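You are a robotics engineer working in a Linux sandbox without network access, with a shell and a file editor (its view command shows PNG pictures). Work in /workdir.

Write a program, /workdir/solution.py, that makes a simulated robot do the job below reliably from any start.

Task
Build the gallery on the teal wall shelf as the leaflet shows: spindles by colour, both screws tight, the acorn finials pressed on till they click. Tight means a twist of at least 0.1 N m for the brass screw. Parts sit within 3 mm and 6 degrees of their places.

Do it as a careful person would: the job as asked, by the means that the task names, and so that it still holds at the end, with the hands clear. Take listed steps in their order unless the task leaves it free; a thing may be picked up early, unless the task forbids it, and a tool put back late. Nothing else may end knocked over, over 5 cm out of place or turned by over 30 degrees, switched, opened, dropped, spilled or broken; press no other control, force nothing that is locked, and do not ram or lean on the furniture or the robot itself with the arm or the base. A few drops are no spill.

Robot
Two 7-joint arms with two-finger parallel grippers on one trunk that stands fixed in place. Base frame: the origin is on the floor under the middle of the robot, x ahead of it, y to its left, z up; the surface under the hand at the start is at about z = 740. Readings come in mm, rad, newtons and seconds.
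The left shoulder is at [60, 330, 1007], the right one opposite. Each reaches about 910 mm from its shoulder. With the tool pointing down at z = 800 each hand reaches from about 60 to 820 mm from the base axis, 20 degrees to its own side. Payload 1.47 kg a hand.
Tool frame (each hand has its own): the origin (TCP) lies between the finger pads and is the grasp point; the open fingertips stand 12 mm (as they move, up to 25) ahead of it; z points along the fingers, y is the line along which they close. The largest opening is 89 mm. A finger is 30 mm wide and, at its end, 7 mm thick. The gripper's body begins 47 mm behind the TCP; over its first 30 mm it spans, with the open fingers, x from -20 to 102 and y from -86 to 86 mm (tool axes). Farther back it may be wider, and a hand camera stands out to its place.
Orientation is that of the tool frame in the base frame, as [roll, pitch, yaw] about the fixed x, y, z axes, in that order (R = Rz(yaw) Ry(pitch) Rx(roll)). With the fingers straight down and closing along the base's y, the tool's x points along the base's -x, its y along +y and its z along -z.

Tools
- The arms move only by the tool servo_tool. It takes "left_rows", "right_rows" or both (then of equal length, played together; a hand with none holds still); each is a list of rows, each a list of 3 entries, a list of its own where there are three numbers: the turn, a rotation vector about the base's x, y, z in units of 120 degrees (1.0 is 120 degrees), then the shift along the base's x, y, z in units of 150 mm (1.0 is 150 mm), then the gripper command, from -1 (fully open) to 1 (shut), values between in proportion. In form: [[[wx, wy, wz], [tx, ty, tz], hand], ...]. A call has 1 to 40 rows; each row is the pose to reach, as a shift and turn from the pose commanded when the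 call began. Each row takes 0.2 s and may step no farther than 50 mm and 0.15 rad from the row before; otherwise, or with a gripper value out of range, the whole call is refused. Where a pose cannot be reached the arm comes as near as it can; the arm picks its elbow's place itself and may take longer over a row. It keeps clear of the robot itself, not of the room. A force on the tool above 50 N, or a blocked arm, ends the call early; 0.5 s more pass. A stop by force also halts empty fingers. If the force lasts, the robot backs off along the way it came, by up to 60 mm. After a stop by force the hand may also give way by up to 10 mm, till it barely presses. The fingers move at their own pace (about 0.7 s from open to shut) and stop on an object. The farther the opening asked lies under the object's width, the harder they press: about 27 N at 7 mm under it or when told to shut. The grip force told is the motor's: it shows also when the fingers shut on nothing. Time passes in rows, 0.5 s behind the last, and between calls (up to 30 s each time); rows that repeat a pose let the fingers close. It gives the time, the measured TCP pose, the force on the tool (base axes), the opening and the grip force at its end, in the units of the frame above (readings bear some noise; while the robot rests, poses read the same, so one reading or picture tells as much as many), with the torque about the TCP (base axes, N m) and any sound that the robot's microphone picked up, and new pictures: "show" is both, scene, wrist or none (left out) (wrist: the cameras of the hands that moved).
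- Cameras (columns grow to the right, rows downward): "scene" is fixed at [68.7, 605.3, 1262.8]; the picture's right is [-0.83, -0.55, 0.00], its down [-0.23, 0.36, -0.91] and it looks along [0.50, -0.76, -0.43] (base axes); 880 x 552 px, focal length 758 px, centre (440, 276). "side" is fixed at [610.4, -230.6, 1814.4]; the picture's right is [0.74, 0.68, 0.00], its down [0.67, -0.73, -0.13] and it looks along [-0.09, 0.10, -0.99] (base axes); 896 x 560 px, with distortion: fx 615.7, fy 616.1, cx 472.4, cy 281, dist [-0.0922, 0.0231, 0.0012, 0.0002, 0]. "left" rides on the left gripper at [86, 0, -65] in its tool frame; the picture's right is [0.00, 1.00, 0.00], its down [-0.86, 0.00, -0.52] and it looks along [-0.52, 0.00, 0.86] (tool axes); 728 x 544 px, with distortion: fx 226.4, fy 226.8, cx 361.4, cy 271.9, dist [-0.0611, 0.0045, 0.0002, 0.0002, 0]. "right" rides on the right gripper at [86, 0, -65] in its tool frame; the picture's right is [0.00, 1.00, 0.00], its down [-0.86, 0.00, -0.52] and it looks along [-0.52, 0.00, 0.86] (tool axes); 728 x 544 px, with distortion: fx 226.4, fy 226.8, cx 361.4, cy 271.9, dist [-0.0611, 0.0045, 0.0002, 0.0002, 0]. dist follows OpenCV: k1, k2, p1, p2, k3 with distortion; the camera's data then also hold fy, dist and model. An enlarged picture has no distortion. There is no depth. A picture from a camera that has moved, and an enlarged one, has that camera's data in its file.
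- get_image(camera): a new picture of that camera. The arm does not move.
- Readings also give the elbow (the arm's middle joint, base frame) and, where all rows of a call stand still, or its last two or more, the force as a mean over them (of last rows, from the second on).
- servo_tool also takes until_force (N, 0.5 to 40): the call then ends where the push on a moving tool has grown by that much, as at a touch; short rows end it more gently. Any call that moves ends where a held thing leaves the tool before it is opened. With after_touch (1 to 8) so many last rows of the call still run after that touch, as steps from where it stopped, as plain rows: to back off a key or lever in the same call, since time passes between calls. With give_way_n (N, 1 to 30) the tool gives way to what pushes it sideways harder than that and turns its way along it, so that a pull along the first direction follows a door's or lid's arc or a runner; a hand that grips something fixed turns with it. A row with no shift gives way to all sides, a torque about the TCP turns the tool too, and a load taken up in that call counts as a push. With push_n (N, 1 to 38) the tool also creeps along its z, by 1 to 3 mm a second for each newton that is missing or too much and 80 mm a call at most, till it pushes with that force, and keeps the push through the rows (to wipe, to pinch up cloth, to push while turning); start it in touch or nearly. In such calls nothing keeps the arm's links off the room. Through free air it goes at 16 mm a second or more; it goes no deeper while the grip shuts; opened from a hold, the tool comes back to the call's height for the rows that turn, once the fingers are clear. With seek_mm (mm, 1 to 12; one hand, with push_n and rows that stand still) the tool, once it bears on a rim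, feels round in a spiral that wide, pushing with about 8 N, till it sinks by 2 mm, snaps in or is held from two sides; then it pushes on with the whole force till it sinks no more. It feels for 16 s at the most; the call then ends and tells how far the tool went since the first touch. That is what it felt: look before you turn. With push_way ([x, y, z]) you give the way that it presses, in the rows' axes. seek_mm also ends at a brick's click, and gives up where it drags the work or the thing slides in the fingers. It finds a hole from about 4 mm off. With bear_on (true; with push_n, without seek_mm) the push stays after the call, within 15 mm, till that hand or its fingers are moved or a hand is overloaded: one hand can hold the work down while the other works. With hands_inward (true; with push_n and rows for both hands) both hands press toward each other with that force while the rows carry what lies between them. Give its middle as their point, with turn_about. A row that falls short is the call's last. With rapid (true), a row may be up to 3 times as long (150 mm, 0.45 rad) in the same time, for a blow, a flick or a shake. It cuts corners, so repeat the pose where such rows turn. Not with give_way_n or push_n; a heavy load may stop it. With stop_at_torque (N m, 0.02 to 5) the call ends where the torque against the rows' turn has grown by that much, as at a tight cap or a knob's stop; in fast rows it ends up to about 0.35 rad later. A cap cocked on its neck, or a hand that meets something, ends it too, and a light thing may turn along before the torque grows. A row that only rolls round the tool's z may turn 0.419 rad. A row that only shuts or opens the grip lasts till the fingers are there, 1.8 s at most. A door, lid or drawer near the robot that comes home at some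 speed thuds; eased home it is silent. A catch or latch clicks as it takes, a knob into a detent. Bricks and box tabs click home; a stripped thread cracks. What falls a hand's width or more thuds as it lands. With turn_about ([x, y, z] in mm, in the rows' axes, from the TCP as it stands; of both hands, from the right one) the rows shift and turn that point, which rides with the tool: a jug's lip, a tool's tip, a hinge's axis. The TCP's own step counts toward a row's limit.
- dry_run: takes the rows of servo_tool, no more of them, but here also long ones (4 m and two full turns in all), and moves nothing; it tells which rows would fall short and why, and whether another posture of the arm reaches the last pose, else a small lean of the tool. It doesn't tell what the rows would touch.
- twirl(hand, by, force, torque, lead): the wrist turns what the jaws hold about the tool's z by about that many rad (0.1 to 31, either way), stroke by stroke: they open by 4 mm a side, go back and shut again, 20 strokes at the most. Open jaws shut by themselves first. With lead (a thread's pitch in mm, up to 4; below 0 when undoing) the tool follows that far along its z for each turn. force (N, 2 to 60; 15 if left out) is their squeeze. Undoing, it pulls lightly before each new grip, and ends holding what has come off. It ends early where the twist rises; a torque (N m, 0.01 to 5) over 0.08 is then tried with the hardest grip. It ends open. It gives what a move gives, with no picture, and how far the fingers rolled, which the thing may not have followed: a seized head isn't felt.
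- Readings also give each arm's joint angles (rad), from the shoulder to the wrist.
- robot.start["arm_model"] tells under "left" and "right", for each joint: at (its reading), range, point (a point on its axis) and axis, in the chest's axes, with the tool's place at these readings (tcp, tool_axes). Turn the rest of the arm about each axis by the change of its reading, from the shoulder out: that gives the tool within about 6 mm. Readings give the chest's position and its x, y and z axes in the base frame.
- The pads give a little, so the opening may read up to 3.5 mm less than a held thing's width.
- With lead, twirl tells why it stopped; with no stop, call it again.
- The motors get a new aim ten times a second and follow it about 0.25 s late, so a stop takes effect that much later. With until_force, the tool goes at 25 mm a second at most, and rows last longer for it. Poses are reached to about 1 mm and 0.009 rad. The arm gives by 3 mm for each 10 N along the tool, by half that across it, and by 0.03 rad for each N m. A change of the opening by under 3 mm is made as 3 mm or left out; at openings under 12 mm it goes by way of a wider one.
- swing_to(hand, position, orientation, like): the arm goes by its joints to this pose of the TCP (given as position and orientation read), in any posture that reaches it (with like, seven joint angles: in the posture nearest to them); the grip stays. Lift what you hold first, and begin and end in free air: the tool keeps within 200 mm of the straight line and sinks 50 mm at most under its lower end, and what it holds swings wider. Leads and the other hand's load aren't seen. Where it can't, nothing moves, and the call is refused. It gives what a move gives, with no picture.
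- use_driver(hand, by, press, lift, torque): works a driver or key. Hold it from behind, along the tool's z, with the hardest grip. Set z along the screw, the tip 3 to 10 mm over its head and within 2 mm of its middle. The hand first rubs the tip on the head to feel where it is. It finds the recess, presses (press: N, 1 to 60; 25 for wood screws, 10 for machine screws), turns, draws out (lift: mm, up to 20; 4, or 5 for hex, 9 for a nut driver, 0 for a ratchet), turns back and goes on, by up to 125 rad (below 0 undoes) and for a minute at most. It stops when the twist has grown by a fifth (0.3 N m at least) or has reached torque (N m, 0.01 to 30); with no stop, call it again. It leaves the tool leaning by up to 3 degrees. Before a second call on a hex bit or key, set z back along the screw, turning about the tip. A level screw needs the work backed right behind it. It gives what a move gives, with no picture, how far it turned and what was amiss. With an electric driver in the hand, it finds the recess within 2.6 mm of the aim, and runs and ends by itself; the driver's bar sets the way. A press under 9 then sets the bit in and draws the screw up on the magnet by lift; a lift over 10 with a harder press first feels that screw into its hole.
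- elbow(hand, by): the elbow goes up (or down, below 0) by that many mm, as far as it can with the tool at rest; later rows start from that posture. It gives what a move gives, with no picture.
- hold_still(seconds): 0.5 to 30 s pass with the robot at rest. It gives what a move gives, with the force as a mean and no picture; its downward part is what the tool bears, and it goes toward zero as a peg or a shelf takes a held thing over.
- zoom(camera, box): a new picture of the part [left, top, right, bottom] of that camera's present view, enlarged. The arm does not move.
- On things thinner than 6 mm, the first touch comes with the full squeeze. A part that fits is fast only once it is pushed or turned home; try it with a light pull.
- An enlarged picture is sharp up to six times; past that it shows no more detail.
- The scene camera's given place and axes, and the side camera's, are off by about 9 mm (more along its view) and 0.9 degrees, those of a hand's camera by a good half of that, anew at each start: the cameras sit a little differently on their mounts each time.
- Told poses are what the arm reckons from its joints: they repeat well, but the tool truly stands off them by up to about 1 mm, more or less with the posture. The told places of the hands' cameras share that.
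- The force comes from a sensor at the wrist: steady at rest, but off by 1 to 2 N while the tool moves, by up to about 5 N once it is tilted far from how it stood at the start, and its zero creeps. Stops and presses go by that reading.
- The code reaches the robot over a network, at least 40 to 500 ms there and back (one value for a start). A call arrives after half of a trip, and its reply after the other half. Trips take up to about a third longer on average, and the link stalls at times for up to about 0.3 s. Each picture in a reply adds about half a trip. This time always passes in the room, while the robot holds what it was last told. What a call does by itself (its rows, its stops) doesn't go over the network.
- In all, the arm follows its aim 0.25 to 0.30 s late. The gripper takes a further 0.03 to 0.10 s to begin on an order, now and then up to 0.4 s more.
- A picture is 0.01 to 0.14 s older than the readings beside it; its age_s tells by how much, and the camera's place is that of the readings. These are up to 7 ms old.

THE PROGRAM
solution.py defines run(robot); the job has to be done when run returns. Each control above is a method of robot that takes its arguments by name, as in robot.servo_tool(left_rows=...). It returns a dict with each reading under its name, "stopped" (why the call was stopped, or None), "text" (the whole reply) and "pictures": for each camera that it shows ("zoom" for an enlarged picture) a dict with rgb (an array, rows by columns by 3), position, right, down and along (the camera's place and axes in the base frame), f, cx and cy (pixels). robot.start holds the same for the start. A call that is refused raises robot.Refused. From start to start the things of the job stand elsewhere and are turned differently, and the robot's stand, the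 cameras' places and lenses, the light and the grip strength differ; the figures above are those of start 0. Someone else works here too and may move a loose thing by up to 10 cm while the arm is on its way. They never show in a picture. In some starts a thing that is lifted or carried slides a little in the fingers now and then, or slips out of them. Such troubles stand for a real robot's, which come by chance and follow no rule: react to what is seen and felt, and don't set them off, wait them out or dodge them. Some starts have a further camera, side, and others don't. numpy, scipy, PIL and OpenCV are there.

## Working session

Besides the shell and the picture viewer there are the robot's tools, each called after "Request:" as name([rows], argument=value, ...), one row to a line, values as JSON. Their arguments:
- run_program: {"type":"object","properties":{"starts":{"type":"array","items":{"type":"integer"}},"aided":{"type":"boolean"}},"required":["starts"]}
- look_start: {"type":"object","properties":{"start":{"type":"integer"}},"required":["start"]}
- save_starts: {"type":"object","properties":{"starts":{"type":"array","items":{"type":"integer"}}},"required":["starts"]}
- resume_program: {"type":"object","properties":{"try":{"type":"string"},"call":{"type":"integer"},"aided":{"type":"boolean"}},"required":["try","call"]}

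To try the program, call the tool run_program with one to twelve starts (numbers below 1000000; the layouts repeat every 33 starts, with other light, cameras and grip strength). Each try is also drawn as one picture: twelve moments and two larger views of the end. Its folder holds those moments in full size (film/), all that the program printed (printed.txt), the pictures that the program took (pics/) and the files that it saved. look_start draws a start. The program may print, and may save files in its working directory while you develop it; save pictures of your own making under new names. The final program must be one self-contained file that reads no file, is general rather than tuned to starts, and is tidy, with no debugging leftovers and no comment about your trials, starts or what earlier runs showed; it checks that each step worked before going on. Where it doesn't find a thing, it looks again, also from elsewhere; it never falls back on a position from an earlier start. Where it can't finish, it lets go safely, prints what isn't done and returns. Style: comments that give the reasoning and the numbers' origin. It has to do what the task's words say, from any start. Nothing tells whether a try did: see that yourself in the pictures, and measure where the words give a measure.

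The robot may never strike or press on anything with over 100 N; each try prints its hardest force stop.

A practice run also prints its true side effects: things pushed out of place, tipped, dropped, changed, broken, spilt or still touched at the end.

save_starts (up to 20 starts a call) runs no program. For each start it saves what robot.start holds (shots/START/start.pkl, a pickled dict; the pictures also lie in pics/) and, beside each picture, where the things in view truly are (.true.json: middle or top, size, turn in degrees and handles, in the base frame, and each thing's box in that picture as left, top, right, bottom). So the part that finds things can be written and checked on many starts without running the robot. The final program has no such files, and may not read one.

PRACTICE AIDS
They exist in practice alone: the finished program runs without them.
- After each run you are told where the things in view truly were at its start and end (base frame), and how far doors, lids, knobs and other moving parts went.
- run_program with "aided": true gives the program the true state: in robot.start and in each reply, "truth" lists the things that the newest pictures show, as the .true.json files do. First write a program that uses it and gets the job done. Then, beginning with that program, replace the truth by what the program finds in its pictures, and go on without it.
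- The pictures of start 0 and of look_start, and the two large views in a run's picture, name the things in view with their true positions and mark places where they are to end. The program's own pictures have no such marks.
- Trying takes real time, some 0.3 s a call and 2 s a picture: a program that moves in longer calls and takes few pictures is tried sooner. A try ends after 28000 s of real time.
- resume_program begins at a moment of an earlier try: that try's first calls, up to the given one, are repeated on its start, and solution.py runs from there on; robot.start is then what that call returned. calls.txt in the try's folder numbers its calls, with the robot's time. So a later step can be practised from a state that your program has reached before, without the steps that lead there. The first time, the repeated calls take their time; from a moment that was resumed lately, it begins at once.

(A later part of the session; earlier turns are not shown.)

```bash
cd /workdir; cat src/f_world.py
```

```text
# ---------------------------------------------------------------------------------------------
# What is where
# ---------------------------------------------------------------------------------------------

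class Kind:
    """A sort of thing: its shape, its colour, how many there are, and how it can rest.

    `rests` gives in degrees each tilt, and the turn about the vertical after which it looks the same again.
    """

    def __init__(self, name, shape, colour, count, rests):
        self.name, self.shape, self.colour, self.count = name, shape, colour, count
        self.rests = [(tilt * DEG, period * DEG) for tilt, period in rests.items()]

    def resting(self, tilt, yaw, place):
        """The pose with the thing's middle over the place and its lowest point at the place's height."""
        pose = frame(rz(yaw) @ ry(tilt))
        middle, lowest = apply(pose, self.shape.middle), apply(pose, self.shape.points)[:, 2].min()
        return shifted(pose, place - np.r_[middle[:2], lowest])


# Colours are log tones after the white balance, as a middle and a spread, read off the parts under
# many lights. The ferrule also rests aslant on the board's edge.
CREAM = (0.02, -0.11, 0.4), (0.08, 0.13, 0.27)
WHITE = (-0.02, 0.04, 0.4), (0.1, 0.15, 0.2)
FERRULES = Kind("ferrule", FERRULE, WHITE, 5, {0: 1, 90: 180, 37: 360})
POSTS = Kind("post", POST, CREAM, 2, {0: 90, 90: 360})
FINIALS = Kind("finial", FINIAL, CREAM, 2, {0: 1, 95: 360, 68: 360, 122: 360})
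SCREWS = Kind("screw", SCREW, ((0.22, -1.0, 0), (0.17, 0.52, 9)), 2, {0: 1, 83: 360, 60: 360, 106: 360})
BLUE = Kind("blue spindle", SPINDLE, ((-0.12, 0.32, 0), (0.17, 0.19, 9)), 2, {0: 1, 90: 360})
ORANGE = Kind("orange spindle", SPINDLE, ((0.52, -0.35, 0), (0.16, 0.15, 9)), 2, {0: 1, 90: 360})
YELLOW = Kind("yellow spindle", SPINDLE, ((0.2, -0.92, 0), (0.13, 0.4, 9)), 1, {0: 1, 90: 360})
SMALL_KINDS = (POSTS, BLUE, ORANGE, YELLOW, FERRULES, FINIALS, SCREWS)
RAILS = Kind("rail", RAIL, ((0.28, -0.4, 0), (0.09, 0.14, 9)), 1, {0: 180})
DRIVERS = Kind("screwdriver", DRIVER, None, 1, {86: 360})
LEAFLETS = Kind("leaflet", LEAFLET, None, 1, {30: 360})
LONG_KINDS = (RAILS, DRIVERS, LEAFLETS)
POSSIBLE, SURE = 0.5, 2.0  # merits: a part well seen rates 3 to 7, chance likenesses in wood and shadow under 1.5
NUDGE = 120.0  # someone else may move a thing by 100 mm


class Thing:
    def __init__(self, kind, pose):
        self.kind, self.shape, self.pose = kind, kind.shape, pose
        self.share = self.merit = 0.0  # how well the pictures bear it out
        self.seat = None  # where it has been built in
        self.set_aside = False  # whether it has been put down on a spare spot

    @property
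    def middle(self):
        return apply(self.pose, self.shape.middle)

    @property
    def core(self):
        return apply(self.pose, self.shape.core)

    @property
    def top(self):
        return apply(self.pose, self.shape.points)[:, 2].max()

    @property
    def solids(self):
        return self.shape.solids.moved(self.pose)


class World:
    """The table, the board, the shelf and the things about them, as far as the pictures have shown them."""

    def __init__(self, shelf):
        self.shelf, self.board, self.things = shelf, None, []
        self.board_top = shelf[2, 3] - SHELF_HEIGHT
        self.table = self.board_top - BOARD_THICKNESS

    @property
    def fixed(self):
        table = box((250, 1500), (-1500, 1500), (self.table - 200, self.table))
        return table + BOARD.solids.moved(self.board) + SHELF.solids.moved(self.shelf)

    def solids(self, *without):
        return sum((thing.solids for thing in self.things if thing not in without), self.fixed)

    def loose(self, kind):
        return [thing for thing in self.things if thing.kind is kind and thing.seat is None]

    def beyond_board(self, point):
        """How far outside the board's edge the point lies; below 0 over the board."""
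        return float((np.abs(apply(inverse(self.board), point)[:2]) - BOARD.high[:2]).max())

    def floors(self, kind, tilt, point):
        """The heights on which a thing with its middle about there could rest at that tilt."""
        beyond, slack = self.beyond_board(point), 0.7 * kind.shape.radius
        if abs(np.sin(2 * tilt)) > 0.4:  # aslant: leaning on the board's edge, its lower end on the table
            return [self.table] if -slack < beyond < 2 * slack else []
        if tilt == 0 and kind.shape is SPINDLE:  # it hangs in its rack by the collar
            return [self.board_top + 1.2] * (beyond < 0)
        floors = [self.table] * (beyond > -slack) + [self.board_top] * (beyond < slack)
        if tilt > 0 or kind.shape in (FERRULE, FINIAL):  # the others stand only in the holes of blocks and shelf
            fixed = self.fixed
            over = (np.abs(fixed.local(point[None])[:, 0, :2]) < fixed.halves[:, :2]).all(1)
            tops = (fixed.poses[:, 2, 3] + fixed.halves[:, 2])[over]
            floors += [top for top in tops if self.board_top + 5 < top < self.board_top + 30]
        return floors

    def can_rest(self, thing):
        """Whether the pose is a possible one: not inside the board, nor hanging in the air beside it."""
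        points = apply(thing.pose, thing.shape.points)
        if points[:, 2].min() > self.table + 5:
            return self.beyond_board(thing.middle) < 4
        gap = BOARD.solids.moved(self.board).distance(points).min()
        aslant = abs(thing.pose[2, 2] * np.linalg.norm(thing.pose[2, :2])) > 0.2
        return -3.5 < gap < (3.5 if aslant else np.inf)

    @staticmethod
    def spread(thing):
        """How far a first guess at a resting thing may be off: little in height and tilt, unless it leans."""
        aslant = abs(thing.pose[2, 2] * np.linalg.norm(thing.pose[2, :2])) > 0.2 and thing.kind is not LEAFLETS
        return (4, 4, 0.6, 0.1, 0.1, 0.3) if aslant else (4, 4, 0.15, 0.005, 0.005, 0.3)

    def find_board(self, views):
        centre = shifted(self.shelf, -SHELF_HEIGHT * UP)
        guesses = [centre @ frame(rz(yaw), (0, 0, -BOARD_THICKNESS)) for yaw in np.arange(-10, 10.1, 0.5) * DEG]
        _, pose = Plan(views, centre[:3, 3], 560, 3).search(BOARD, guesses, 100, pieces=200)[0]
        for reach in (5, 2):
            pose = fit(BOARD, pose, views, (5, 5, 0.01, 1e-4, 1e-4, 0.02), reach)
        if agreement(BOARD, pose, views, tolerance=1.5)[0] < 0.4:
            raise Trouble("the board was not seen")
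        self.board = pose

    def judge(self, thing, views, reach=2.5):
        """Fits the thing to the views and rates it by how much of its outline fits and by its colour."""
        others = self.solids(thing).near(thing.middle, thing.shape.radius + 100)
        thing.pose = fit(thing.shape, thing.pose, views, self.spread(thing), reach, others=others)
        thing.share, length = agreement(thing.shape, thing.pose, views, others, tolerance=0.5)
        colour = max(self.colour_fit(thing.kind, thing.pose, views, others), 0)
        thing.merit = max(thing.share - 0.45, 0) * np.sqrt(min(length, 150)) * colour ** 0.7
        log_thing(thing, length, colour)
        return thing

    @staticmethod
    def colour_fit(kind, pose, views, others):
        """How well the thing has its colour, less a penalty where that colour goes on beyond its outline."""
        if kind.colour is None:
            return 1.0
        core, fits = apply(pose, kind.shape.core), []
        for view in views:
            shown = core[view.shows(core) & ~(view.hand + others).hide(core, view.eye)]
            if len(shown) > 3:
                inside = likeness(sample(view.tone, view.project(shown)[None])[0], kind.colour)
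                pixels = view.project(apply(pose, kind.shape.points))
                ways = rz(np.arange(32) * np.pi / 16)[:, :2, 0]
                halo = pixels[(pixels @ ways.T).argmax(0)] + 3 * view.scale(core[0]) * ways
                halo = np.vstack([halo + share * (np.roll(halo, 1, 0) - halo) for share in (0, 0.25, 0.5, 0.75)])
                lengths = np.tile(np.linalg.norm(halo[:32] - np.roll(halo[:32], 1, 0), axis=1), 4)
                outside = np.average(likeness(sample(view.tone, halo[None])[0], kind.colour), weights=lengths)
                fits.append(np.percentile(inside, 65) - 2 * outside)
        return max(fits, default=0.0)

    def seeds(self, view, kind):
        """Pixels about which the picture has a patch of this kind's colour."""
        scale = view.f / (view.eye[2] - self.board_top)
        patch = cv2.GaussianBlur(likeness(view.tone, kind.colour), (0, 0), 3 * scale)
        peaks = (patch >= cv2.dilate(patch, np.ones((int(20 * scale),) * 2))) & (patch > 0.27)
        return np.argwhere(peaks)[:, ::-1].astype(float)

    def identify(self, view, pixel, kinds):
        """The thing of one of these kinds that best explains the picture about that pixel, if any does."""
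        trials = []
        for kind in kinds:
            shape, radius = kind.shape, 0.8 * kind.shape.radius
            for tilt, period in kind.rests:
                rise = apply(kind.resting(tilt, 0, np.zeros(3)), shape.middle)[2]
                for floor in self.floors(kind, tilt, view.onto(pixel[None], self.board_top + rise)[0]):
                    centre = view.onto(pixel[None], floor + rise)[0]
                    plan = Plan([view], centre, radius + 1.3 * shape.radius, 1.0)
                    if plan.strength.max((1, 2)).min() < 0.3:  # every part has clear edges in most directions
                        continue
                    first = kind.resting(tilt, 0, centre - rise * UP)
                    guesses = [turned(first, yaw * UP, centre) for yaw in np.arange(0, period, 4 / min(shape.radius, 30))]
                    found = [(score, Thing(kind, pose)) for score, pose in plan.search(shape, guesses, radius, kind.colour)]
                    found = [(score, thing) for score, thing in found[:12] if score > 0.15 and self.can_rest(thing)]
                    other_way = [f for f in found if f[1].pose[:2, 2] @ found[0][1].pose[:2, 2] < 0]
                    trials += found[:1] + other_way[:1]
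        judged = [self.judge(thing, [view]) for _, thing in sorted(trials, key=lambda trial: -trial[0])[:6]]
        return max(filter(self.can_rest, judged), key=lambda thing: thing.merit, default=None)

    def find_small(self, views, doubtful=()):
        """Adds the small things that the views show and that are not known for sure yet."""
        seeds = []
        for view, kind in itertools.product(views, SMALL_KINDS):
            pixels = self.seeds(view, kind)
            for pixel, point in zip(pixels, view.onto(pixels, self.board_top)):
                seeds.append((angle_between(view.eye - point, UP), view, pixel, point, kind))
        tried, doubtful = [], list(doubtful)
        for _, view, pixel, point, kind in sorted(seeds, key=lambda seed: seed[0]):  # steep sights first
            known = sum((thing.solids.grown(3) for thing in self.things), view.hand)
            if known.hide(point[None] - 5 * unit(view.eye - point), view.eye)[0]:
                continue
            if any(other is view and np.linalg.norm(point - place) < 8 for other, place in tried):
                continue
            tried.append((view, point))
            near = {seed[4].colour for seed in seeds if seed[1] is view and np.linalg.norm(seed[3] - point) < 12}
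            if near & {CREAM, WHITE}:  # the light can make either look like the other
                near |= {CREAM, WHITE}
            thing = self.identify(view, pixel, [k for k in SMALL_KINDS if k.colour in near])
            if thing is not None and thing.merit > POSSIBLE and self.has_room_for(thing):
                (self.things if thing.merit > SURE else doubtful).append(thing)
        for thing in sorted(doubtful, key=lambda thing: -thing.merit):
            if sum(other.kind is thing.kind for other in self.things) < thing.kind.count and self.has_room_for(thing):
                self.things.append(thing)

    def has_room_for(self, thing):
        return all((other.solids.distance(thing.core) < 0).mean() < 0.15 for other in self.things)

    def find_long(self, kind, views, centre, radius):
        """Looks for one of the long things within the radius of that place; it replaces the one known."""
        floor = self.table if kind is LEAFLETS else self.board_top
        place = np.r_[centre[:2], floor]
        (tilt, period), = kind.rests
        yaws = np.arange(0, period, 3.5 / kind.shape.radius)
        if kind is LEAFLETS:  # it faces the robot, and the board's long edges must not pass for its foot
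            plan = Plan(views, place, radius + kind.shape.radius, 2.5, BOARD.solids.moved(self.board).grown(8))
            yaws = yaws[yaws < np.pi / 2] - np.pi / 4
        else:
            plan = Plan(views, place + 16 * UP, radius + kind.shape.radius, 2.5)
        found = plan.search(kind.shape, [kind.resting(tilt, yaw, place) for yaw in yaws], radius, kind.colour)
        old = self.loose(kind)
        self.things = [thing for thing in self.things if thing not in old]
        # A long thing's sides fit wherever it is slid along them, so it is tried a little to both ends as well.
        along = np.eye(3)[np.argmax(kind.shape.high - kind.shape.low)]
        poses = [pose @ frame(origin=slide * along) for _, pose in found[:2] for slide in (0, -4, 4)]
        best = max((self.judge(self.judge(Thing(kind, pose), views, 4), views) for pose in poses + [t.pose for t in old]),
                   key=lambda thing: thing.share)
        self.things += [best] if best.share > 0.5 else old

    def in_sight(self, thing, view):
        """The share of the thing that lies in the picture with nothing known in front of it."""
        core = thing.core[self.fixed.distance(thing.core) > 0]
        return float((view.shows(core, 12) & ~(view.hand + self.solids(thing)).hide(core, view.eye)).mean())

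    def observe(self, views):
        """Checks the loose things that these views take in, and adds what is new in them."""
        doubtful = []
        for thing in [thing for thing in self.things if thing.seat is None]:
            sights = [self.in_sight(thing, view) for view in views]
            if thing.kind in LONG_KINDS:
                if max(sights) > 0.3 and self.judge(thing, views).share < 0.7:
                    self.find_long(thing.kind, views, thing.middle, NUDGE)
            elif max(sights) > 0.85 and self.judge(thing, [views[np.argmax(sights)]], 4).merit < SURE:
                self.things.remove(thing)
                doubtful += [thing] if thing.merit > POSSIBLE else []
        self.find_small(views, doubtful)
```

```bash
cd /workdir; cat src/d_arm.py
```

```text
# ---------------------------------------------------------------------------------------------
# The arms
# ---------------------------------------------------------------------------------------------

# The links with all joints at 0 and the joints' ranges, from robot.start["arm_model"].
UPPER_ARM, FOREARM, WRIST = np.array([[52.5, 0, 293.0], [-77.5, 0, 342.5], [-76.0, 0, 246.8]])
JOINT_LOW = np.array([-3.054, -2.024, -3.054, -0.052, -3.054, -1.658, -3.054])
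JOINT_HIGH = np.array([3.054, 2.059, 3.054, 3.159, 3.054, 3.106, 3.054])
STRETCHED = np.arctan2(52.5, 293.0) + np.arctan2(77.5, 342.5)  # the elbow joint with the arm straight
FULL_OPENING = 88.8
LEVER = 400.0  # a shift by this much weighs like a turn by one radian


class Mount:
    """One hand's calibration: its camera's error, the arm's against the other arm, and the colour gains."""

    def __init__(self, gains):
        self.correction, self.offset, self.gains = np.eye(4), np.zeros(3), gains


_hand_points = {}


def hand_points(opening):
    """Points all over the hand (tool frame), and the gap that each is to keep from other things.

    The finger plates must work right down on a surface, so they are modelled closely, round corners
    and all; the rest is known less well and keeps more room.
    """
    key = round(opening)
    if key not in _hand_points:
        plates, links = finger_solids(opening)
        fine = plates.skin(4.1)
        corner = np.array([FINGER_HALF_WIDTH, finger_tip(opening)]) - FINGER_CORNER
        beyond = np.stack([np.abs(fine[:, 0]), fine[:, 2]], 1) - corner
        sharp = (beyond > 0).all(1)
        fine[sharp, 0] -= 0.3 * FINGER_CORNER * np.sign(fine[sharp, 0])
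        fine[sharp, 2] -= 0.3 * FINGER_CORNER
        groups = [(fine, 0.0), (links.skin(8), 2.0), (HAND_BODY.skin(14), 5.0)]
        _hand_points[key] = (np.concatenate([g for g, _ in groups]),
                             np.concatenate([np.full(len(g), gap) for g, gap in groups]))
    return _hand_points[key]


def hand_room(pose, opening, solids):
    """How much room the hand has at this pose, beyond the gaps it should keep."""
    points, gaps = hand_points(opening)
    near = solids.near(apply(pose, (20, 0, -90)), 190)
    return float((near.distance(apply(pose, points)) - gaps).min())


class Arm:
    """One arm: its kinematics, its moves and its camera. Poses are in the frame common to both arms."""

    def __init__(self, robot, name):
        self.robot, self.name = robot, name
        self.side = 1 if name == "left" else -1
        self.shoulder = np.array(robot.start["arm_model"][name]["point"][0]) + robot.start["chest position"]
        self.lens = robot.start["pictures"][name]
        self.mount = Mount(white_balance(self.lens["rgb"]))
        self.reading = self.reply = robot.start
        self.aim = self.told_pose  # the pose last commanded, from which servo rows count
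        self.grip = FULL_OPENING  # the opening last commanded
        self.load = np.zeros((0, 3))  # points of what the hand holds, in the tool frame
        self.camera = inverse(self.told_pose) @ camera_pose(self.lens)
        self.clicks = 0  # how many have been heard during this arm's moves

    # ----- readings

    def value(self, what):
        return np.array(self.reading[f"{self.name}_{what}"], float)

    @property
    def told_pose(self):
        return frame(Rotation.from_euler("xyz", self.value("orientation")).as_matrix(), self.value("position"))

    @property
    def pose(self):
        return shifted(self.told_pose, self.mount.offset)

    @property
    def joints(self):
        return self.value("joint angles")

    @property
    def opening(self):
        return float(self.value("gripper_width"))

    # ----- kinematics

    def forward(self, q):
        """The tool's pose at these joint angles, and the places of elbow and wrist."""
        s = -self.side
        upper = rz(s * q[0]) @ ry(q[1]) @ rz(s * q[2])
        fore = upper @ ry(q[3])
        last = fore @ rz(s * q[4]) @ ry(q[5])
        elbow = self.shoulder + self.mount.offset + upper @ UPPER_ARM
        wrist = elbow + fore @ FOREARM
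        return frame(last @ rz(s * q[6] + np.pi), wrist + last @ WRIST), elbow, wrist

    def jacobian(self, q):
        """The tool's pose, and for each joint (columns) the tool's shift in levers and its turn."""
        pose, elbow, wrist = self.forward(q)
        links = itertools.accumulate((ry(a) if i % 2 else rz(-self.side * a) for i, a in enumerate(q)), np.matmul)
        axes = np.array([link[:, 1] if i % 2 else -self.side * link[:, 2] for i, link in enumerate(links)])
        points = np.repeat([self.shoulder + self.mount.offset, elbow, wrist, pose[:3, 3]], (3, 1, 2, 1), 0)
        return pose, np.vstack([np.cross(axes, pose[:3, 3] - points).T / LEVER, axes.T])

    def postures(self, pose):
        """Joint angles that reach the pose, in closed form for each of many angles of the last joint."""
        s = -self.side
        q7 = np.linspace(JOINT_LOW[6], JOINT_HIGH[6], 120)
        last = pose[:3, :3] @ rz(-np.pi - s * q7)
        reach = pose[:3, 3] - last @ WRIST - self.shoulder - self.mount.offset
        a, b = np.linalg.norm(UPPER_ARM), np.linalg.norm(FOREARM)
        bend = ((reach ** 2).sum(1) - a * a - b * b) / (2 * a * b)
        q4 = np.arccos(np.clip(bend, -1, 1)) + STRETCHED
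        seen = ry(-q4) @ UPPER_ARM + FOREARM  # shoulder to wrist, in the forearm's frame
        # The forearm lies square to joint 6, at a known angle to the line from shoulder to wrist.
        hinge = last[:, :, 1]
        flat = reach - hinge * (reach * hinge).sum(1, keepdims=True)
        cos = seen[:, 2] / np.linalg.norm(flat, axis=1)
        ok = (np.abs(bend) < 1) & (np.abs(cos) < 1)
        q4, q7, last, reach, seen, hinge, flat, cos = (v[ok] for v in (q4, q7, last, reach, seen, hinge, flat, cos))
        found = []
        for swivel in (1, -1):
            z = unit(flat) * cos[:, None] + swivel * np.cross(hinge, unit(flat)) * np.sqrt(1 - cos ** 2)[:, None]
            x = (reach - seen[:, 2:] * z) / seen[:, :1]
            fore = np.stack([x, np.cross(z, x), z], -1)
            upper, wrist = fore @ ry(-q4), fore.transpose(0, 2, 1) @ last
            q5, q6 = np.arctan2(-wrist[:, 0, 1], wrist[:, 1, 1]), np.arctan2(-wrist[:, 2, 0], wrist[:, 2, 2])
            for lean in (1, -1):
                q1 = np.arctan2(lean * upper[:, 1, 2], lean * upper[:, 0, 2])
                q2 = lean * np.arccos(np.clip(upper[:, 2, 2], -1, 1))
                q3 = np.arctan2(lean * upper[:, 2, 1], -lean * upper[:, 2, 0])
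                found.append(np.stack([s * q1, q2, s * q3, q4, s * q5, q6, q7], 1))
        found = np.concatenate(found)
        return found[((found > JOINT_LOW + 0.06) & (found < JOINT_HIGH - 0.06)).all(1)]

    @staticmethod
    def strain(q):
        """How awkward postures are: elbow swung out or low, arm stretched or folded, joints near their ends."""
        q = np.atleast_2d(q)
        ends = np.maximum(0.35 - np.minimum(q - JOINT_LOW, JOINT_HIGH - q), 0).sum(1)
        return (0.6 * np.abs(q[:, 2]) + 0.25 * np.abs(q[:, 4]) + 0.5 * np.maximum(np.abs(q[:, 0]) - 1.0, 0) + 6 * ends
                + 4 * np.maximum(STRETCHED + 0.5 - q[:, 3], 0) + 0.5 * np.maximum(1.9 - q[:, 3], 0)
                + 3 * np.maximum(-0.5 - q[:, 5], 0))

    def posture(self, pose, near=None, pull=0.15):
        """The easiest posture for the pose and its cost; `pull` is the price of a radian away from `near`."""
        q = self.postures(pose)
        if not len(q):
            return None, np.inf
        cost = self.strain(q)
        if near is not None:
            cost = cost + pull * np.linalg.norm(q - near, axis=1)
        return q[cost.argmin()], float(cost.min())

    def link_room(self, q, solids):
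        """Room about the forearm and wrist (50 mm in radius), also from the hand's own camera."""
        pose, elbow, wrist = self.forward(q)
        share = np.linspace(0, 1, 9)[:, None]
        forearm = elbow + share * (wrist - elbow)
        points = np.vstack([forearm, wrist + share[::2] * (apply(pose, (0, 0, -230)) - wrist)])
        to_camera = np.linalg.norm(forearm - apply(pose, (94, 0, -79)), axis=1).min() - 75
        return min(float(solids.distance(points).min()) - 55, to_camera)

    # ----- moves

    def call(self, control, **arguments):
        try:
            self.reply = getattr(self.robot, control)(**arguments)
        except self.robot.Refused as refusal:
            raise Refusal(f"{control} was refused: {refusal}") from None
        self.reading = {**self.reading, **self.reply}
        self.clicks += any(sound in str(self.reply.get("heard")) for sound in ("snap", "click"))
        if len(self.load) and self.opening < 4:  # no part is that thin
            self.load, self.aim = np.zeros((0, 3)), self.told_pose
            raise Trouble(f"a part has slipped out of the {self.name} hand")
        return self.reply

    def servo(self, poses, **options):
        """Leads the tool through the poses, one a row; tells whether something ended the call early."""
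        rows = []
        for pose in poses:
            told = shifted(pose, -self.mount.offset)
            rows.append([(turn_between(self.aim, told) / (120 * DEG)).tolist(),
                         ((told[:3, 3] - self.aim[:3, 3]) / 150).tolist(), 1 - 2 * self.grip / FULL_OPENING])
        stopped = self.call("servo_tool", **{f"{self.name}_rows": rows}, **options)["stopped"]
        self.aim = self.told_pose if stopped or "push_n" in options else told
        return bool(stopped)

    @property
    def aimed(self):
        return shifted(self.aim, self.mount.offset)

    def line(self, goal, step=35.0, **options):
        """A straight move with `step` mm a row; tells whether it was ended early."""
        start = self.aimed
        count = np.ceil(max(np.linalg.norm(goal[:3, 3] - start[:3, 3]) / step,
                            np.linalg.norm(turn_between(start, goal)) / 0.13, 1))
        count = int(min(count, 40))
        return self.servo([blend(start, goal, (i + 1) / count) for i in range(count)], **options)

    def move(self, goal, step=35.0, **options):
        """A straight move that has to arrive."""
        for _ in range(2):
            if self.line(goal, step, **options):
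                break
            if np.linalg.norm(self.pose[:3, 3] - goal[:3, 3]) + 100 * np.linalg.norm(turn_between(self.pose, goal)) < 4:
                return
            self.aim = self.told_pose
        raise Trouble(f"the {self.name} hand did not arrive: {self.reply['stopped'] or 'out of reach'}")

    def rise(self, height, step=15.0):
        self.move(shifted(self.aimed, height * UP), step)

    def press(self, force):
        """Bears down with that force for three seconds; the arm gives too much to press by distance."""
        self.servo([self.aimed] * 15, push_n=force, push_way=[0, 0, -1])

        self.grip = float(np.clip(opening, 0, FULL_OPENING))
        self.servo([self.aimed])

    def swing(self, q, splits=3):
        """A move by the joints. The robot turns down some long ones, which then go in halves."""
        told = shifted(self.forward(q)[0], -self.mount.offset)
        try:
            self.call("swing_to", hand=self.name, position=told[:3, 3].tolist(), like=q.tolist(),
                      orientation=Rotation.from_matrix(told[:3, :3]).as_euler("xyz").tolist())
        except Refusal:
            if not splits:
                raise
            self.swing((self.joints + q) / 2, splits - 1)
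            return self.swing(q, splits - 1)
        self.aim = self.told_pose if self.reply["stopped"] else told
        if self.reply["stopped"]:
            raise Trouble(f"the {self.name} arm was stopped: {self.reply['stopped']}")

    def go_over(self, pose, q, solids, **options):
        """Travels to a pose that lies a little above the one for which posture q was planned."""
        q = self.posture(pose, q, pull=2)[0]
        if q is None:
            raise Trouble(f"the {self.name} hand cannot get there")
        self.travel(pose, q, solids, **options)

    def room(self, pose, solids):
        """The room of the hand and of its load at this pose."""
        opening = self.opening if len(self.load) else self.grip
        return min(hand_room(pose, opening, solids), float(solids.distance(apply(pose, self.load)).min(initial=1e4)))

    def line_is_clear(self, start, goal, solids, margin):
        """Whether a straight move keeps the margin, or at least the room that its tighter end has."""
        count = int(max(np.linalg.norm(goal[:3, 3] - start[:3, 3]) / 12,
                        np.linalg.norm(turn_between(start, goal)) / 0.1)) + 2
        rooms = [self.room(blend(start, goal, share), solids) for share in np.linspace(0, 1, count)]
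        return min(rooms) >= min(margin, rooms[0] - 0.5, rooms[-1] - 0.5)

    def trace(self, start, goal, q):
        """The postures along a straight move from posture q, or None if the arm cannot make it.

        The robot leads the tool with the least motion of the joints, and so does this.
        """
        count = int(max(np.linalg.norm(goal[:3, 3] - start[:3, 3]) / 30,
                        np.linalg.norm(turn_between(start, goal)) / 0.15)) + 2
        path = [q]
        for share in np.linspace(0, 1, count)[1:]:
            target = blend(start, goal, share)
            for _ in range(8):
                pose, jacobian = self.jacobian(q)
                error = np.r_[(target[:3, 3] - pose[:3, 3]) / LEVER, turn_between(pose, target)]
                if np.linalg.norm(error) < 0.002:
                    break
                q = q + jacobian.T @ np.linalg.solve(jacobian @ jacobian.T + 3e-4 * np.eye(6), error)
                q = np.clip(q, JOINT_LOW + 0.04, JOINT_HIGH - 0.04)
            else:
                return None
            if np.abs(q - path[-1]).max() > 0.7:  # too near a singular posture
                return None
            path.append(q)
        return path

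    def follow(self, start, goal, q):
        path = self.trace(start, goal, q)
        return None if path is None else path[-1]

    def raised(self, pose, q, level):
        """The pose lifted to that level, drawn in toward the shoulder as far as reach demands."""
        if pose[2, 3] >= level:
            return pose, q
        inward = unit((self.shoulder - pose[:3, 3]) * (1, 1, 0))
        for draw in (0, 20, 45, 80):
            high = shifted(pose, (level - pose[2, 3]) * UP + draw * inward)
            q_high = self.follow(pose, high, q)
            if q_high is not None and (q_high[3] > STRETCHED + 0.25 or draw == 80):
                return high, q_high
        return None, None

    def swings(self, q_start, q_end):
        """Postures along a joint move, so close that swing_to's own limits leave each leg as it is."""
        path = np.array([self.forward(q)[0][:3, 3] for q in np.linspace(q_start, q_end, 9)])
        bulge = np.linalg.norm(path - np.linspace(path[0], path[-1], 9), axis=1).max()
        if bulge < 120 and path[:, 2].min() > min(path[0, 2], path[-1, 2]) - 30:
            return [q_end]
        middle = (q_start + q_end) / 2
        return self.swings(q_start, middle) + self.swings(middle, q_end)

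    def travel(self, goal, q_goal, solids, margin=14.0, insist=False):
        """Goes to a pose in free air by the lowest way: up, across in a line or by the joints, and down.

        A line may end in another posture than the one given, if that is about as easy and none insists.
        """
        def line_serves(a, b, q, q_wanted, gap):
            path = self.trace(a, b, q)
            if path is None or np.abs(np.diff(path, axis=0)).max() > 0.4:
                return False
            easy = not insist and self.strain(path[-1])[0] < self.strain(q_wanted)[0] + 0.5
            return ((easy or np.abs(path[-1] - q_wanted).max() < 0.25)
                    and all(self.link_room(q, solids) > 0 for q in path[1:]) and self.line_is_clear(a, b, solids, gap))

        start, q_start = self.aimed, self.joints
        if np.linalg.norm(goal[:3, 3] - start[:3, 3]) < 200 and line_serves(start, goal, q_start, q_goal, margin):
            return self.move(goal)
        for level in min(start[2, 3], goal[2, 3]) + np.array([0, 25, 50, 80, 110, 150, 200, 260]):
            (up, q_up), (over, q_over) = self.raised(start, q_start, level), self.raised(goal, q_goal, level)
            if up is None or over is None or min(self.room(up, solids), self.room(over, solids)) < margin:
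                continue
            straight = line_serves(up, over, q_up, q_over, margin)
            path = np.linspace(q_up, q_over, int(np.abs(q_over - q_up).max() / 0.05) + 3)
            if ((straight or all(self.room(self.forward(q)[0], solids) > margin and self.link_room(q, solids) > 0
                                 for q in path))
                    and self.line_is_clear(start, up, solids, 4) and self.line_is_clear(over, goal, solids, 4)):
                if up is not start:
                    self.move(up)
                if straight:
                    self.move(over)
                else:
                    for q in self.swings(q_up, q_over):
                        self.swing(q)
                return None if over is goal else self.move(goal)
        raise Trouble(f"no free way for the {self.name} hand")

    # ----- the camera

    def eye_pose(self, pose):
        return pose @ self.camera @ self.mount.correction

    def look(self, points):
        """An enlarged picture that takes in these points, as far as the camera's field allows.

        The camera's place is reckoned from the tool's, which is read once the arm has settled. The
        place told with the picture has an offset of its own, which would not turn with the hand.
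        """
        self.call("hold_still", seconds=0.5)
        local = apply(inverse(self.eye_pose(self.pose)), points)
        flat = np.clip(local[:, :2] / np.maximum(local[:, 2:], 1), -1.8, 1.8)
        square = (flat ** 2).sum(1, keepdims=True)
        k1, k2 = self.lens["dist"][:2] if self.lens.get("dist") is not None else (0, 0)
        pixels = flat * (1 + k1 * square + k2 * square ** 2) * self.lens["f"] + (self.lens["cx"], self.lens["cy"])
        size = np.array(self.lens["rgb"].shape[1::-1], float)
        low, high = np.clip(pixels.min(0), 0, size), np.clip(pixels.max(0), 0, size)
        half = size / 2 * np.clip(1.1 * ((high - low) / size).max(), 1 / 6, 1)  # six times is the last sharp step
        middle = np.clip((low + high) / 2, half, size - half)
        reply = self.call("zoom", camera=self.name, box=np.r_[middle - half, middle + half].tolist())
        return View(reply["pictures"]["zoom"], self)

    def look_at(self, centre, radius):
        return self.look(centre + radius * np.vstack([self.eye_pose(self.pose)[:3, :2].T * s for s in (1, -1)]))

    def lookout(self, eye, target, solids, yaws=np.arange(24) * 15 * DEG, near=None):
        """The easiest pose, and posture, that has the camera at `eye` and the target clear of the fingers."""
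        options = []
        for yaw, off_axis in itertools.product(yaws, (12 * DEG, 0.0, 24 * DEG)):
            # The fingers come into the picture 10 degrees below its middle, so the target goes above that.
            along = unit(target - eye)
            right = unit(np.cross(along, -(rz(yaw) @ EX)) * -1)
            camera = frame(np.stack([right, np.cross(along, right), along], 1) @ turn(-off_axis * EX), eye)
            pose = camera @ inverse(self.camera @ self.mount.correction)
            q, cost = self.posture(pose, self.joints if near is None else near, pull=0.35)
            if q is not None:
                options.append((cost + 2 * abs(off_axis - 12 * DEG), pose, q))
        for _, pose, q in sorted(options, key=lambda option: option[0]):
            if self.room(pose, solids) > 15 and self.link_room(q, solids) > 0:
                return pose, q
        return None, None

    def look_from_above(self, target, height, solids, **options):
        """Brings the camera over the target, or as nearly so as the arm can."""
        inward = unit((self.shoulder - target) * (1, 1, 0))
        for lean, rise in itertools.product((0, 0.15, 0.3, 0.5), (1, 1.3)):
            pose, q = self.lookout(target + rise * height * (UP + lean * inward), target, solids, **options)
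            if pose is not None:
                return self.travel(pose, q, solids)
        raise Trouble(f"the {self.name} camera cannot get over that place")

    def park(self, solids):
        """Out to its own side, clear of the other arm and of the work."""
        pose = frame(tool_axes(self.side * 60 * DEG), self.shoulder + (230, self.side * 290, 20))
        if np.linalg.norm(self.pose[:3, 3] - pose[:3, 3]) > 30:
            self.travel(pose, self.posture(pose)[0], solids)
```

```bash
cd /workdir; cat src/g_plan.py
```

```text
# ---------------------------------------------------------------------------------------------
# Choosing hand and grip
# ---------------------------------------------------------------------------------------------

class Hold:
    """A grip across a part's axis: `width` lies between the pads along the stretch `zone` of that axis.

    `faces` lists in degrees the turns about the axis that give the same grip; a turned part has any.
    `leans` lists the angles between the fingers and the axis that are worth trying.
    """

    def __init__(self, width, zone, faces=None, price=0.0, leans=(0, 15, 30, 45, 60, 68, 75, 90, 105, -15, -30)):
        self.width, self.zone, self.price, self.leans = width, zone, price, np.array(leans) * DEG
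        self.faces = None if faces is None else np.array(faces) * DEG

    def bases(self, shape, pose):
        """The frames from which `grips` count, one for each way round that the part can be taken."""
        level = np.arctan2(pose[2, 1], pose[2, 0] + 1e-3)
        spins = level + np.arange(24) * 15 * DEG if self.faces is None else self.faces
        return [pose @ frame(rz(spin)) for spin in spins]

    def squared(self, shape, held):
        """The part's pose in the tool frame once the pads have centred it and laid it flat against them."""
        centre = apply(held, np.mean(self.zone) * UP)
        across = unit(held[1, :3] * (1, 1, 0)) if self.faces is None else np.round(held[1, :3])
        across = held[:3, :3] @ across
        held = turned(held, unit(np.cross(across, EY)) * angle_between(across, EY), centre)
        return shifted(held, -centre[1] * EY)

    @functools.lru_cache(None)
    def grips(self, lean):
        """The costs and tool poses of the grips with the fingers at this lean to the axis, cheapest first."""
        axes, tip = tool_axes(0, lean), finger_tip(self.width)
        across, along = (v.ravel() for v in np.meshgrid(np.arange(-18, 18.1, 1.5), np.arange(-8, 24.1, 0.75)))
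        poses = np.tile(frame(axes), (len(across), 1, 1))
        poses[:, :3, 3] = np.mean(self.zone) * UP - np.stack([across, 0 * across, tip - along], 1) @ axes.T
        x, _, z = ((np.linspace(*self.zone, 12)[:, None] * UP - poses[:, None, :3, 3]) @ axes).T
        depth = np.minimum(FINGER_HALF_WIDTH - np.abs(x), np.minimum(tip - z, z - tip + PAD_LENGTH))
        # The part should lie well inside the pads, but not so deep that the hand is in its way.
        costs = self.price + 3 * (1 - np.clip(depth / 5, 0, 1).mean(0)) + 0.015 * np.abs(across) + 0.01 * np.abs(along - 14)
        firm = np.flatnonzero(((depth > 2).mean(0) > 0.1) & (depth.max(0) > 2.5))
        firm = firm[costs[firm].argsort()]
        return costs[firm], poses[firm]


class EndHold(Hold):
    """A grip on both ends of a lying part, for where a wall leaves no room at its side."""

    def bases(self, shape, pose):
        yaws = azimuth(pose[:3, 2]) + np.array([0.5, -0.5]) * np.pi
        return [frame(rz(yaw), apply(pose, shape.middle)) for yaw in yaws if abs(pose[2, 2]) < 0.2]

    def squared(self, shape, held):
        return shifted(held, -apply(held, shape.middle)[1] * EY)


# The first hold of each part is the one in which it is built in; the others only serve to move it.
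HOLDS = {
    POST: [Hold(22, (58, 85), faces=(0, 90, 180, 270)), Hold(22, (20, 80), faces=(0, 90, 180, 270))],
    FERRULE: [Hold(22, (0, FERRULE_HEIGHT)), EndHold(FERRULE_HEIGHT, (-4, 8), price=2)],
    SPINDLE: [Hold(18, (44, 52))],
    RAIL: [Hold(24, (0, RAIL_HEIGHT), faces=(90, 270))],
    SCREW: [Hold(10.8, (SHANK, 26)), EndHold(SCREW_LENGTH, (0, 1.5), price=2)],
    FINIAL: [Hold(21.2, (0, 8.7)), EndHold(29, (-3, 0), price=1)],
    DRIVER: [Hold(33, (145, 165), leans=[75])]}
# The tilts in degrees at which each can be put down. A ferrule let go at under 57 tips onto its face.
LAID_DOWN = {POST: [90], FERRULE: [0, 35, 90], SPINDLE: [90], RAIL: [0], SCREW: [83], FINIAL: [0, 95], DRIVER: []}
SLACK = 4.0  # a side, when the fingers let go


class Seat:
    """A part's place. `entry` is how far over its end position its foot meets the rim; a bare spot has none."""

    def __init__(self, kind, pose, entry=0.0):
        self.kind, self.pose, self.entry = kind, pose, entry
        # The finial's rim is the screw's head, which is narrower than the fingers stand apart.
        self.floor = apply(pose, kind.shape.points)[:, 2].min() + entry * (kind is not FINIALS)
        self.rim = pose[:3, 3] + entry * UP
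        self.thing = None
        self.fast = False  # whether its screw is tight or its finial has clicked


class Errand:
    """One part's way: the hand, the tool's poses and postures at both ends, and the opening to come with."""

    def __init__(self, arm, thing, hold, cost, pick, place):
        self.arm, self.thing, self.hold, self.cost = arm, thing, hold, cost
        self.pick, self.q_pick, self.opening = pick
        self.seat, self.place, self.q_place = place
        self.held = None  # the part's pose in the tool frame, while the hand has it


def widened(solids, margin):
    """Grown sideways only, since the fingers have to come close to what a thing rests on."""
    level = np.sqrt(1 - np.minimum(solids.poses[:, 2, :3] ** 2, 1))
    return Solids(solids.poses, solids.halves + margin * level, solids.drums)


def ways_to_hold(arm, hold, shape, poses, lean, skew, near=None):
    """The bases of the part at these poses that the arm reaches, each with its cost and its pose's index."""
    found = []
    for index, pose in enumerate(poses):
        for base in hold.bases(shape, pose):
            tool = base @ hold.grips(lean)[1][0]
            # The fingers must close nearly level and not point up, and the camera must not be slung under them.
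            if abs(tool[2, 1]) < skew and tool[2, 2] < 0.3 and tool[2, 0] > -0.72:
                tilt = np.arctan2(tool[2, 0], -tool[2, 2])
                cost = arm.posture(tool, near, pull=0.06)[1] + max(0.5 * tilt, -1.2 * tilt) + 4 * abs(tool[2, 1])
                found.append((cost, base, index))
    return sorted((way for way in found if way[0] < np.inf), key=lambda way: way[0])


def reachable(arm, pose, solids):
    """A posture for the pose from which the hand can also go straight up, or None."""
    q, _ = arm.posture(pose)
    if q is not None and arm.link_room(q, solids) > 0 and arm.follow(pose, shifted(pose, 60 * UP), q) is not None:
        return q
    return None


def first_clear(poses, opening, solids):
    """The index of the first pose at which the hand has room, or None."""
    points, gaps = hand_points(opening)
    solids, left = solids.near(apply(poses[0], (20, 0, -90)), 220), np.arange(len(poses))
    while len(left):
        room = solids.distance(apply(poses[left[0]], points)) - gaps
        worst = room.argmin()
        if room[worst] > 0.8:
            return left[0]
        # The same point of the hand rules out most of the other poses at little cost.
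        left = left[solids.distance(poses[left, :3, :3] @ points[worst] + poses[left, :3, 3]) - gaps[worst] > 0.81]
    return None


def hidden_share(arm, tool, points, solids):
    """How many of the points other things hide from the camera while the hand is just above this pose."""
    hidden = solids.hide(points[solids.distance(points) > 0], arm.eye_pose(tool)[:3, 3] + 5 * UP)
    return hidden.sum() / max(len(hidden), 1)


def best_pick(arm, thing, width, costs, grips, ways, solids):
    """The cheapest grip that has room: its cost, the grip, and the tool's pose, posture and opening."""
    best = np.inf, None, None
    for crowding, gap, margin in ((0, 6, 5), (0.7, 4, 2.5), (2, 2.5, 1)):
        around = widened(solids, margin) + thing.solids
        for base_cost, base, _ in ways:
            within = base_cost + crowding + costs < best[0]
            i = first_clear(base @ grips[within], width + 2 * gap, around) if within.any() else None
            q = None if i is None else reachable(arm, base @ grips[i], solids)
            if q is not None:
                pose = base @ grips[i]
                cost = base_cost + crowding + costs[i] + 2 * hidden_share(arm, pose, thing.core, solids)
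                best = min(best, (cost, grips[i], (pose, q, width + 2 * gap)), key=lambda option: option[0])
    return best


def best_place(arm, seats, width, grip, ways, solids):
    """The cheapest way to bring that grip to one of the seats: its cost, and the seat, pose and posture."""
    best = np.inf, None
    for crowding, margin in ((0, 5), (0.7, 2)):
        around = widened(solids, margin)
        for base_cost, base, index in ways:
            seat, pose = seats[index], base @ grip
            if base_cost + crowding < best[0] and hand_room(pose, width + 2 * SLACK, around) > 0.8:
                q, lift = reachable(arm, pose, solids), (seat.entry + 3) * UP
                sights = np.vstack([apply(seat.pose, seat.kind.shape.core) + lift, seat.rim + UP + circle(11, 24)])
                hidden = hidden_share(arm, shifted(pose, lift), sights, solids)
                if q is not None and base_cost + crowding + 5 * hidden < best[0]:
                    best = base_cost + crowding + 5 * hidden, (seat, pose, q)
    return best


def plan_errand(arms, thing, holds, seats, solids):
    """The cheapest way to take the thing to one of the seats in one grip, or None."""
    shape, options, best = thing.shape, [], None
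    poses = [thing.pose] + [thing.pose @ frame(ry(np.pi), FERRULE_HEIGHT * UP)] * (shape is FERRULE)  # either end up
    plumb = np.round(angle_between(thing.pose[:3, 2], UP) / DEG) * DEG  # the lean with the fingers straight down
    for arm, hold, lean in [(arm, hold, lean) for arm in arms for hold in holds for lean in {*hold.leans, plumb}]:
        picks = ways_to_hold(arm, hold, shape, poses, lean, 0.3, arm.joints)
        places = ways_to_hold(arm, hold, shape, [seat.pose for seat in seats], lean, 0.1) if picks else []
        if places:
            costs, grips = hold.grips(lean)
            _, base, index = places[0]
            high = fingertip_height(base @ grips, hold.width) > seats[index].floor + 1.3
            if high.any():
                options.append((picks[0][0] + costs[high][0] + places[0][0], arm, hold, costs[high], grips[high], picks, places))
    for least, arm, hold, costs, grips, picks, places in sorted(options, key=lambda option: option[0]):
        if best is not None and least > best.cost:
            break
        pick_cost, grip, pick = best_pick(arm, thing, hold.width, costs, grips, picks, solids)
        if pick is not None:
            place_cost, place = best_place(arm, seats, hold.width, grip, places, solids)
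            if place is not None and (best is None or pick_cost + place_cost < best.cost):
                best = Errand(arm, thing, hold, pick_cost + place_cost, pick, place)
    return best


def spare_seats(world, thing):
    """Poses on a free spot of the board, near the robot, where the thing can be put down and taken anew."""
    grid = np.stack(np.meshgrid(np.arange(-125, 126, 25), np.arange(-350, 351, 25), [BOARD_THICKNESS]), -1)
    spots = apply(world.board, grid.reshape(-1, 3))
    solids = world.solids(thing)
    room = solids.distances(spots + 8 * UP)[solids.poses[:, 2, 3] > world.board_top].min(0) - thing.shape.radius
    spot = spots[(np.linalg.norm(spots[:, :2] - (480, 0), axis=1) / 100 + np.maximum(50 - room, 0) / 8).argmin()]
    return [[Seat(thing.kind, thing.kind.resting(tilt * DEG, yaw, spot))
             for yaw in (np.arange(12) * 30 * DEG if tilt > 0 or thing.shape is RAIL else [0])]
            for tilt in LAID_DOWN[thing.shape]]


def plan(arms, thing, seats, world):
    """An errand to one of the seats or, if no good grip serves at both ends, to a spare spot on the way."""
    solids = world.solids(thing)
    direct = plan_errand(arms, thing, HOLDS[thing.shape][:1], seats, solids)
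    if direct is not None and (direct.cost < 6.5 or thing.set_aside):
        return direct
    found = [direct]
    for spots in spare_seats(world, thing):
        errand = plan_errand(arms, thing, HOLDS[thing.shape], spots, solids)
        if errand is not None:
            errand.cost += 2.5 + 4 * (thing.shape is FERRULE) * (1 - errand.seat.pose[2, 2])  # on its side it may roll
            found.append(errand)
    return min(filter(None, found), key=lambda errand: errand.cost, default=None)


def leaflet_steps(shelf):
    """The seats in the leaflet's order; within one step the order is free."""
    row, ends = PITCH * np.arange(-2, 3), (-POST_Y, POST_Y)
    post_top = POST_LENGTH - TENON
    rail_top = post_top + RAIL_HEIGHT

    def seats(kinds, ys, z, entry):
        return [Seat(kind, shelf @ frame(origin=(0, y, z)), entry) for kind, y in zip(itertools.cycle(kinds), ys)]

    return [seats([POSTS], ends, -TENON, TENON),
            seats([FERRULES], row, -RECESS, RECESS),
            seats([BLUE, ORANGE, YELLOW, ORANGE], row, FERRULE_HEIGHT - RECESS - SPINDLE_PIN, SPINDLE_PIN),
            seats([RAILS], [0], post_top, 7),
            seats([SCREWS], ends, post_top - THREAD_START, RAIL_HEIGHT + THREAD_START),
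            seats([FINIALS], ends, rail_top, SCREW_LENGTH - SHANK)]
```

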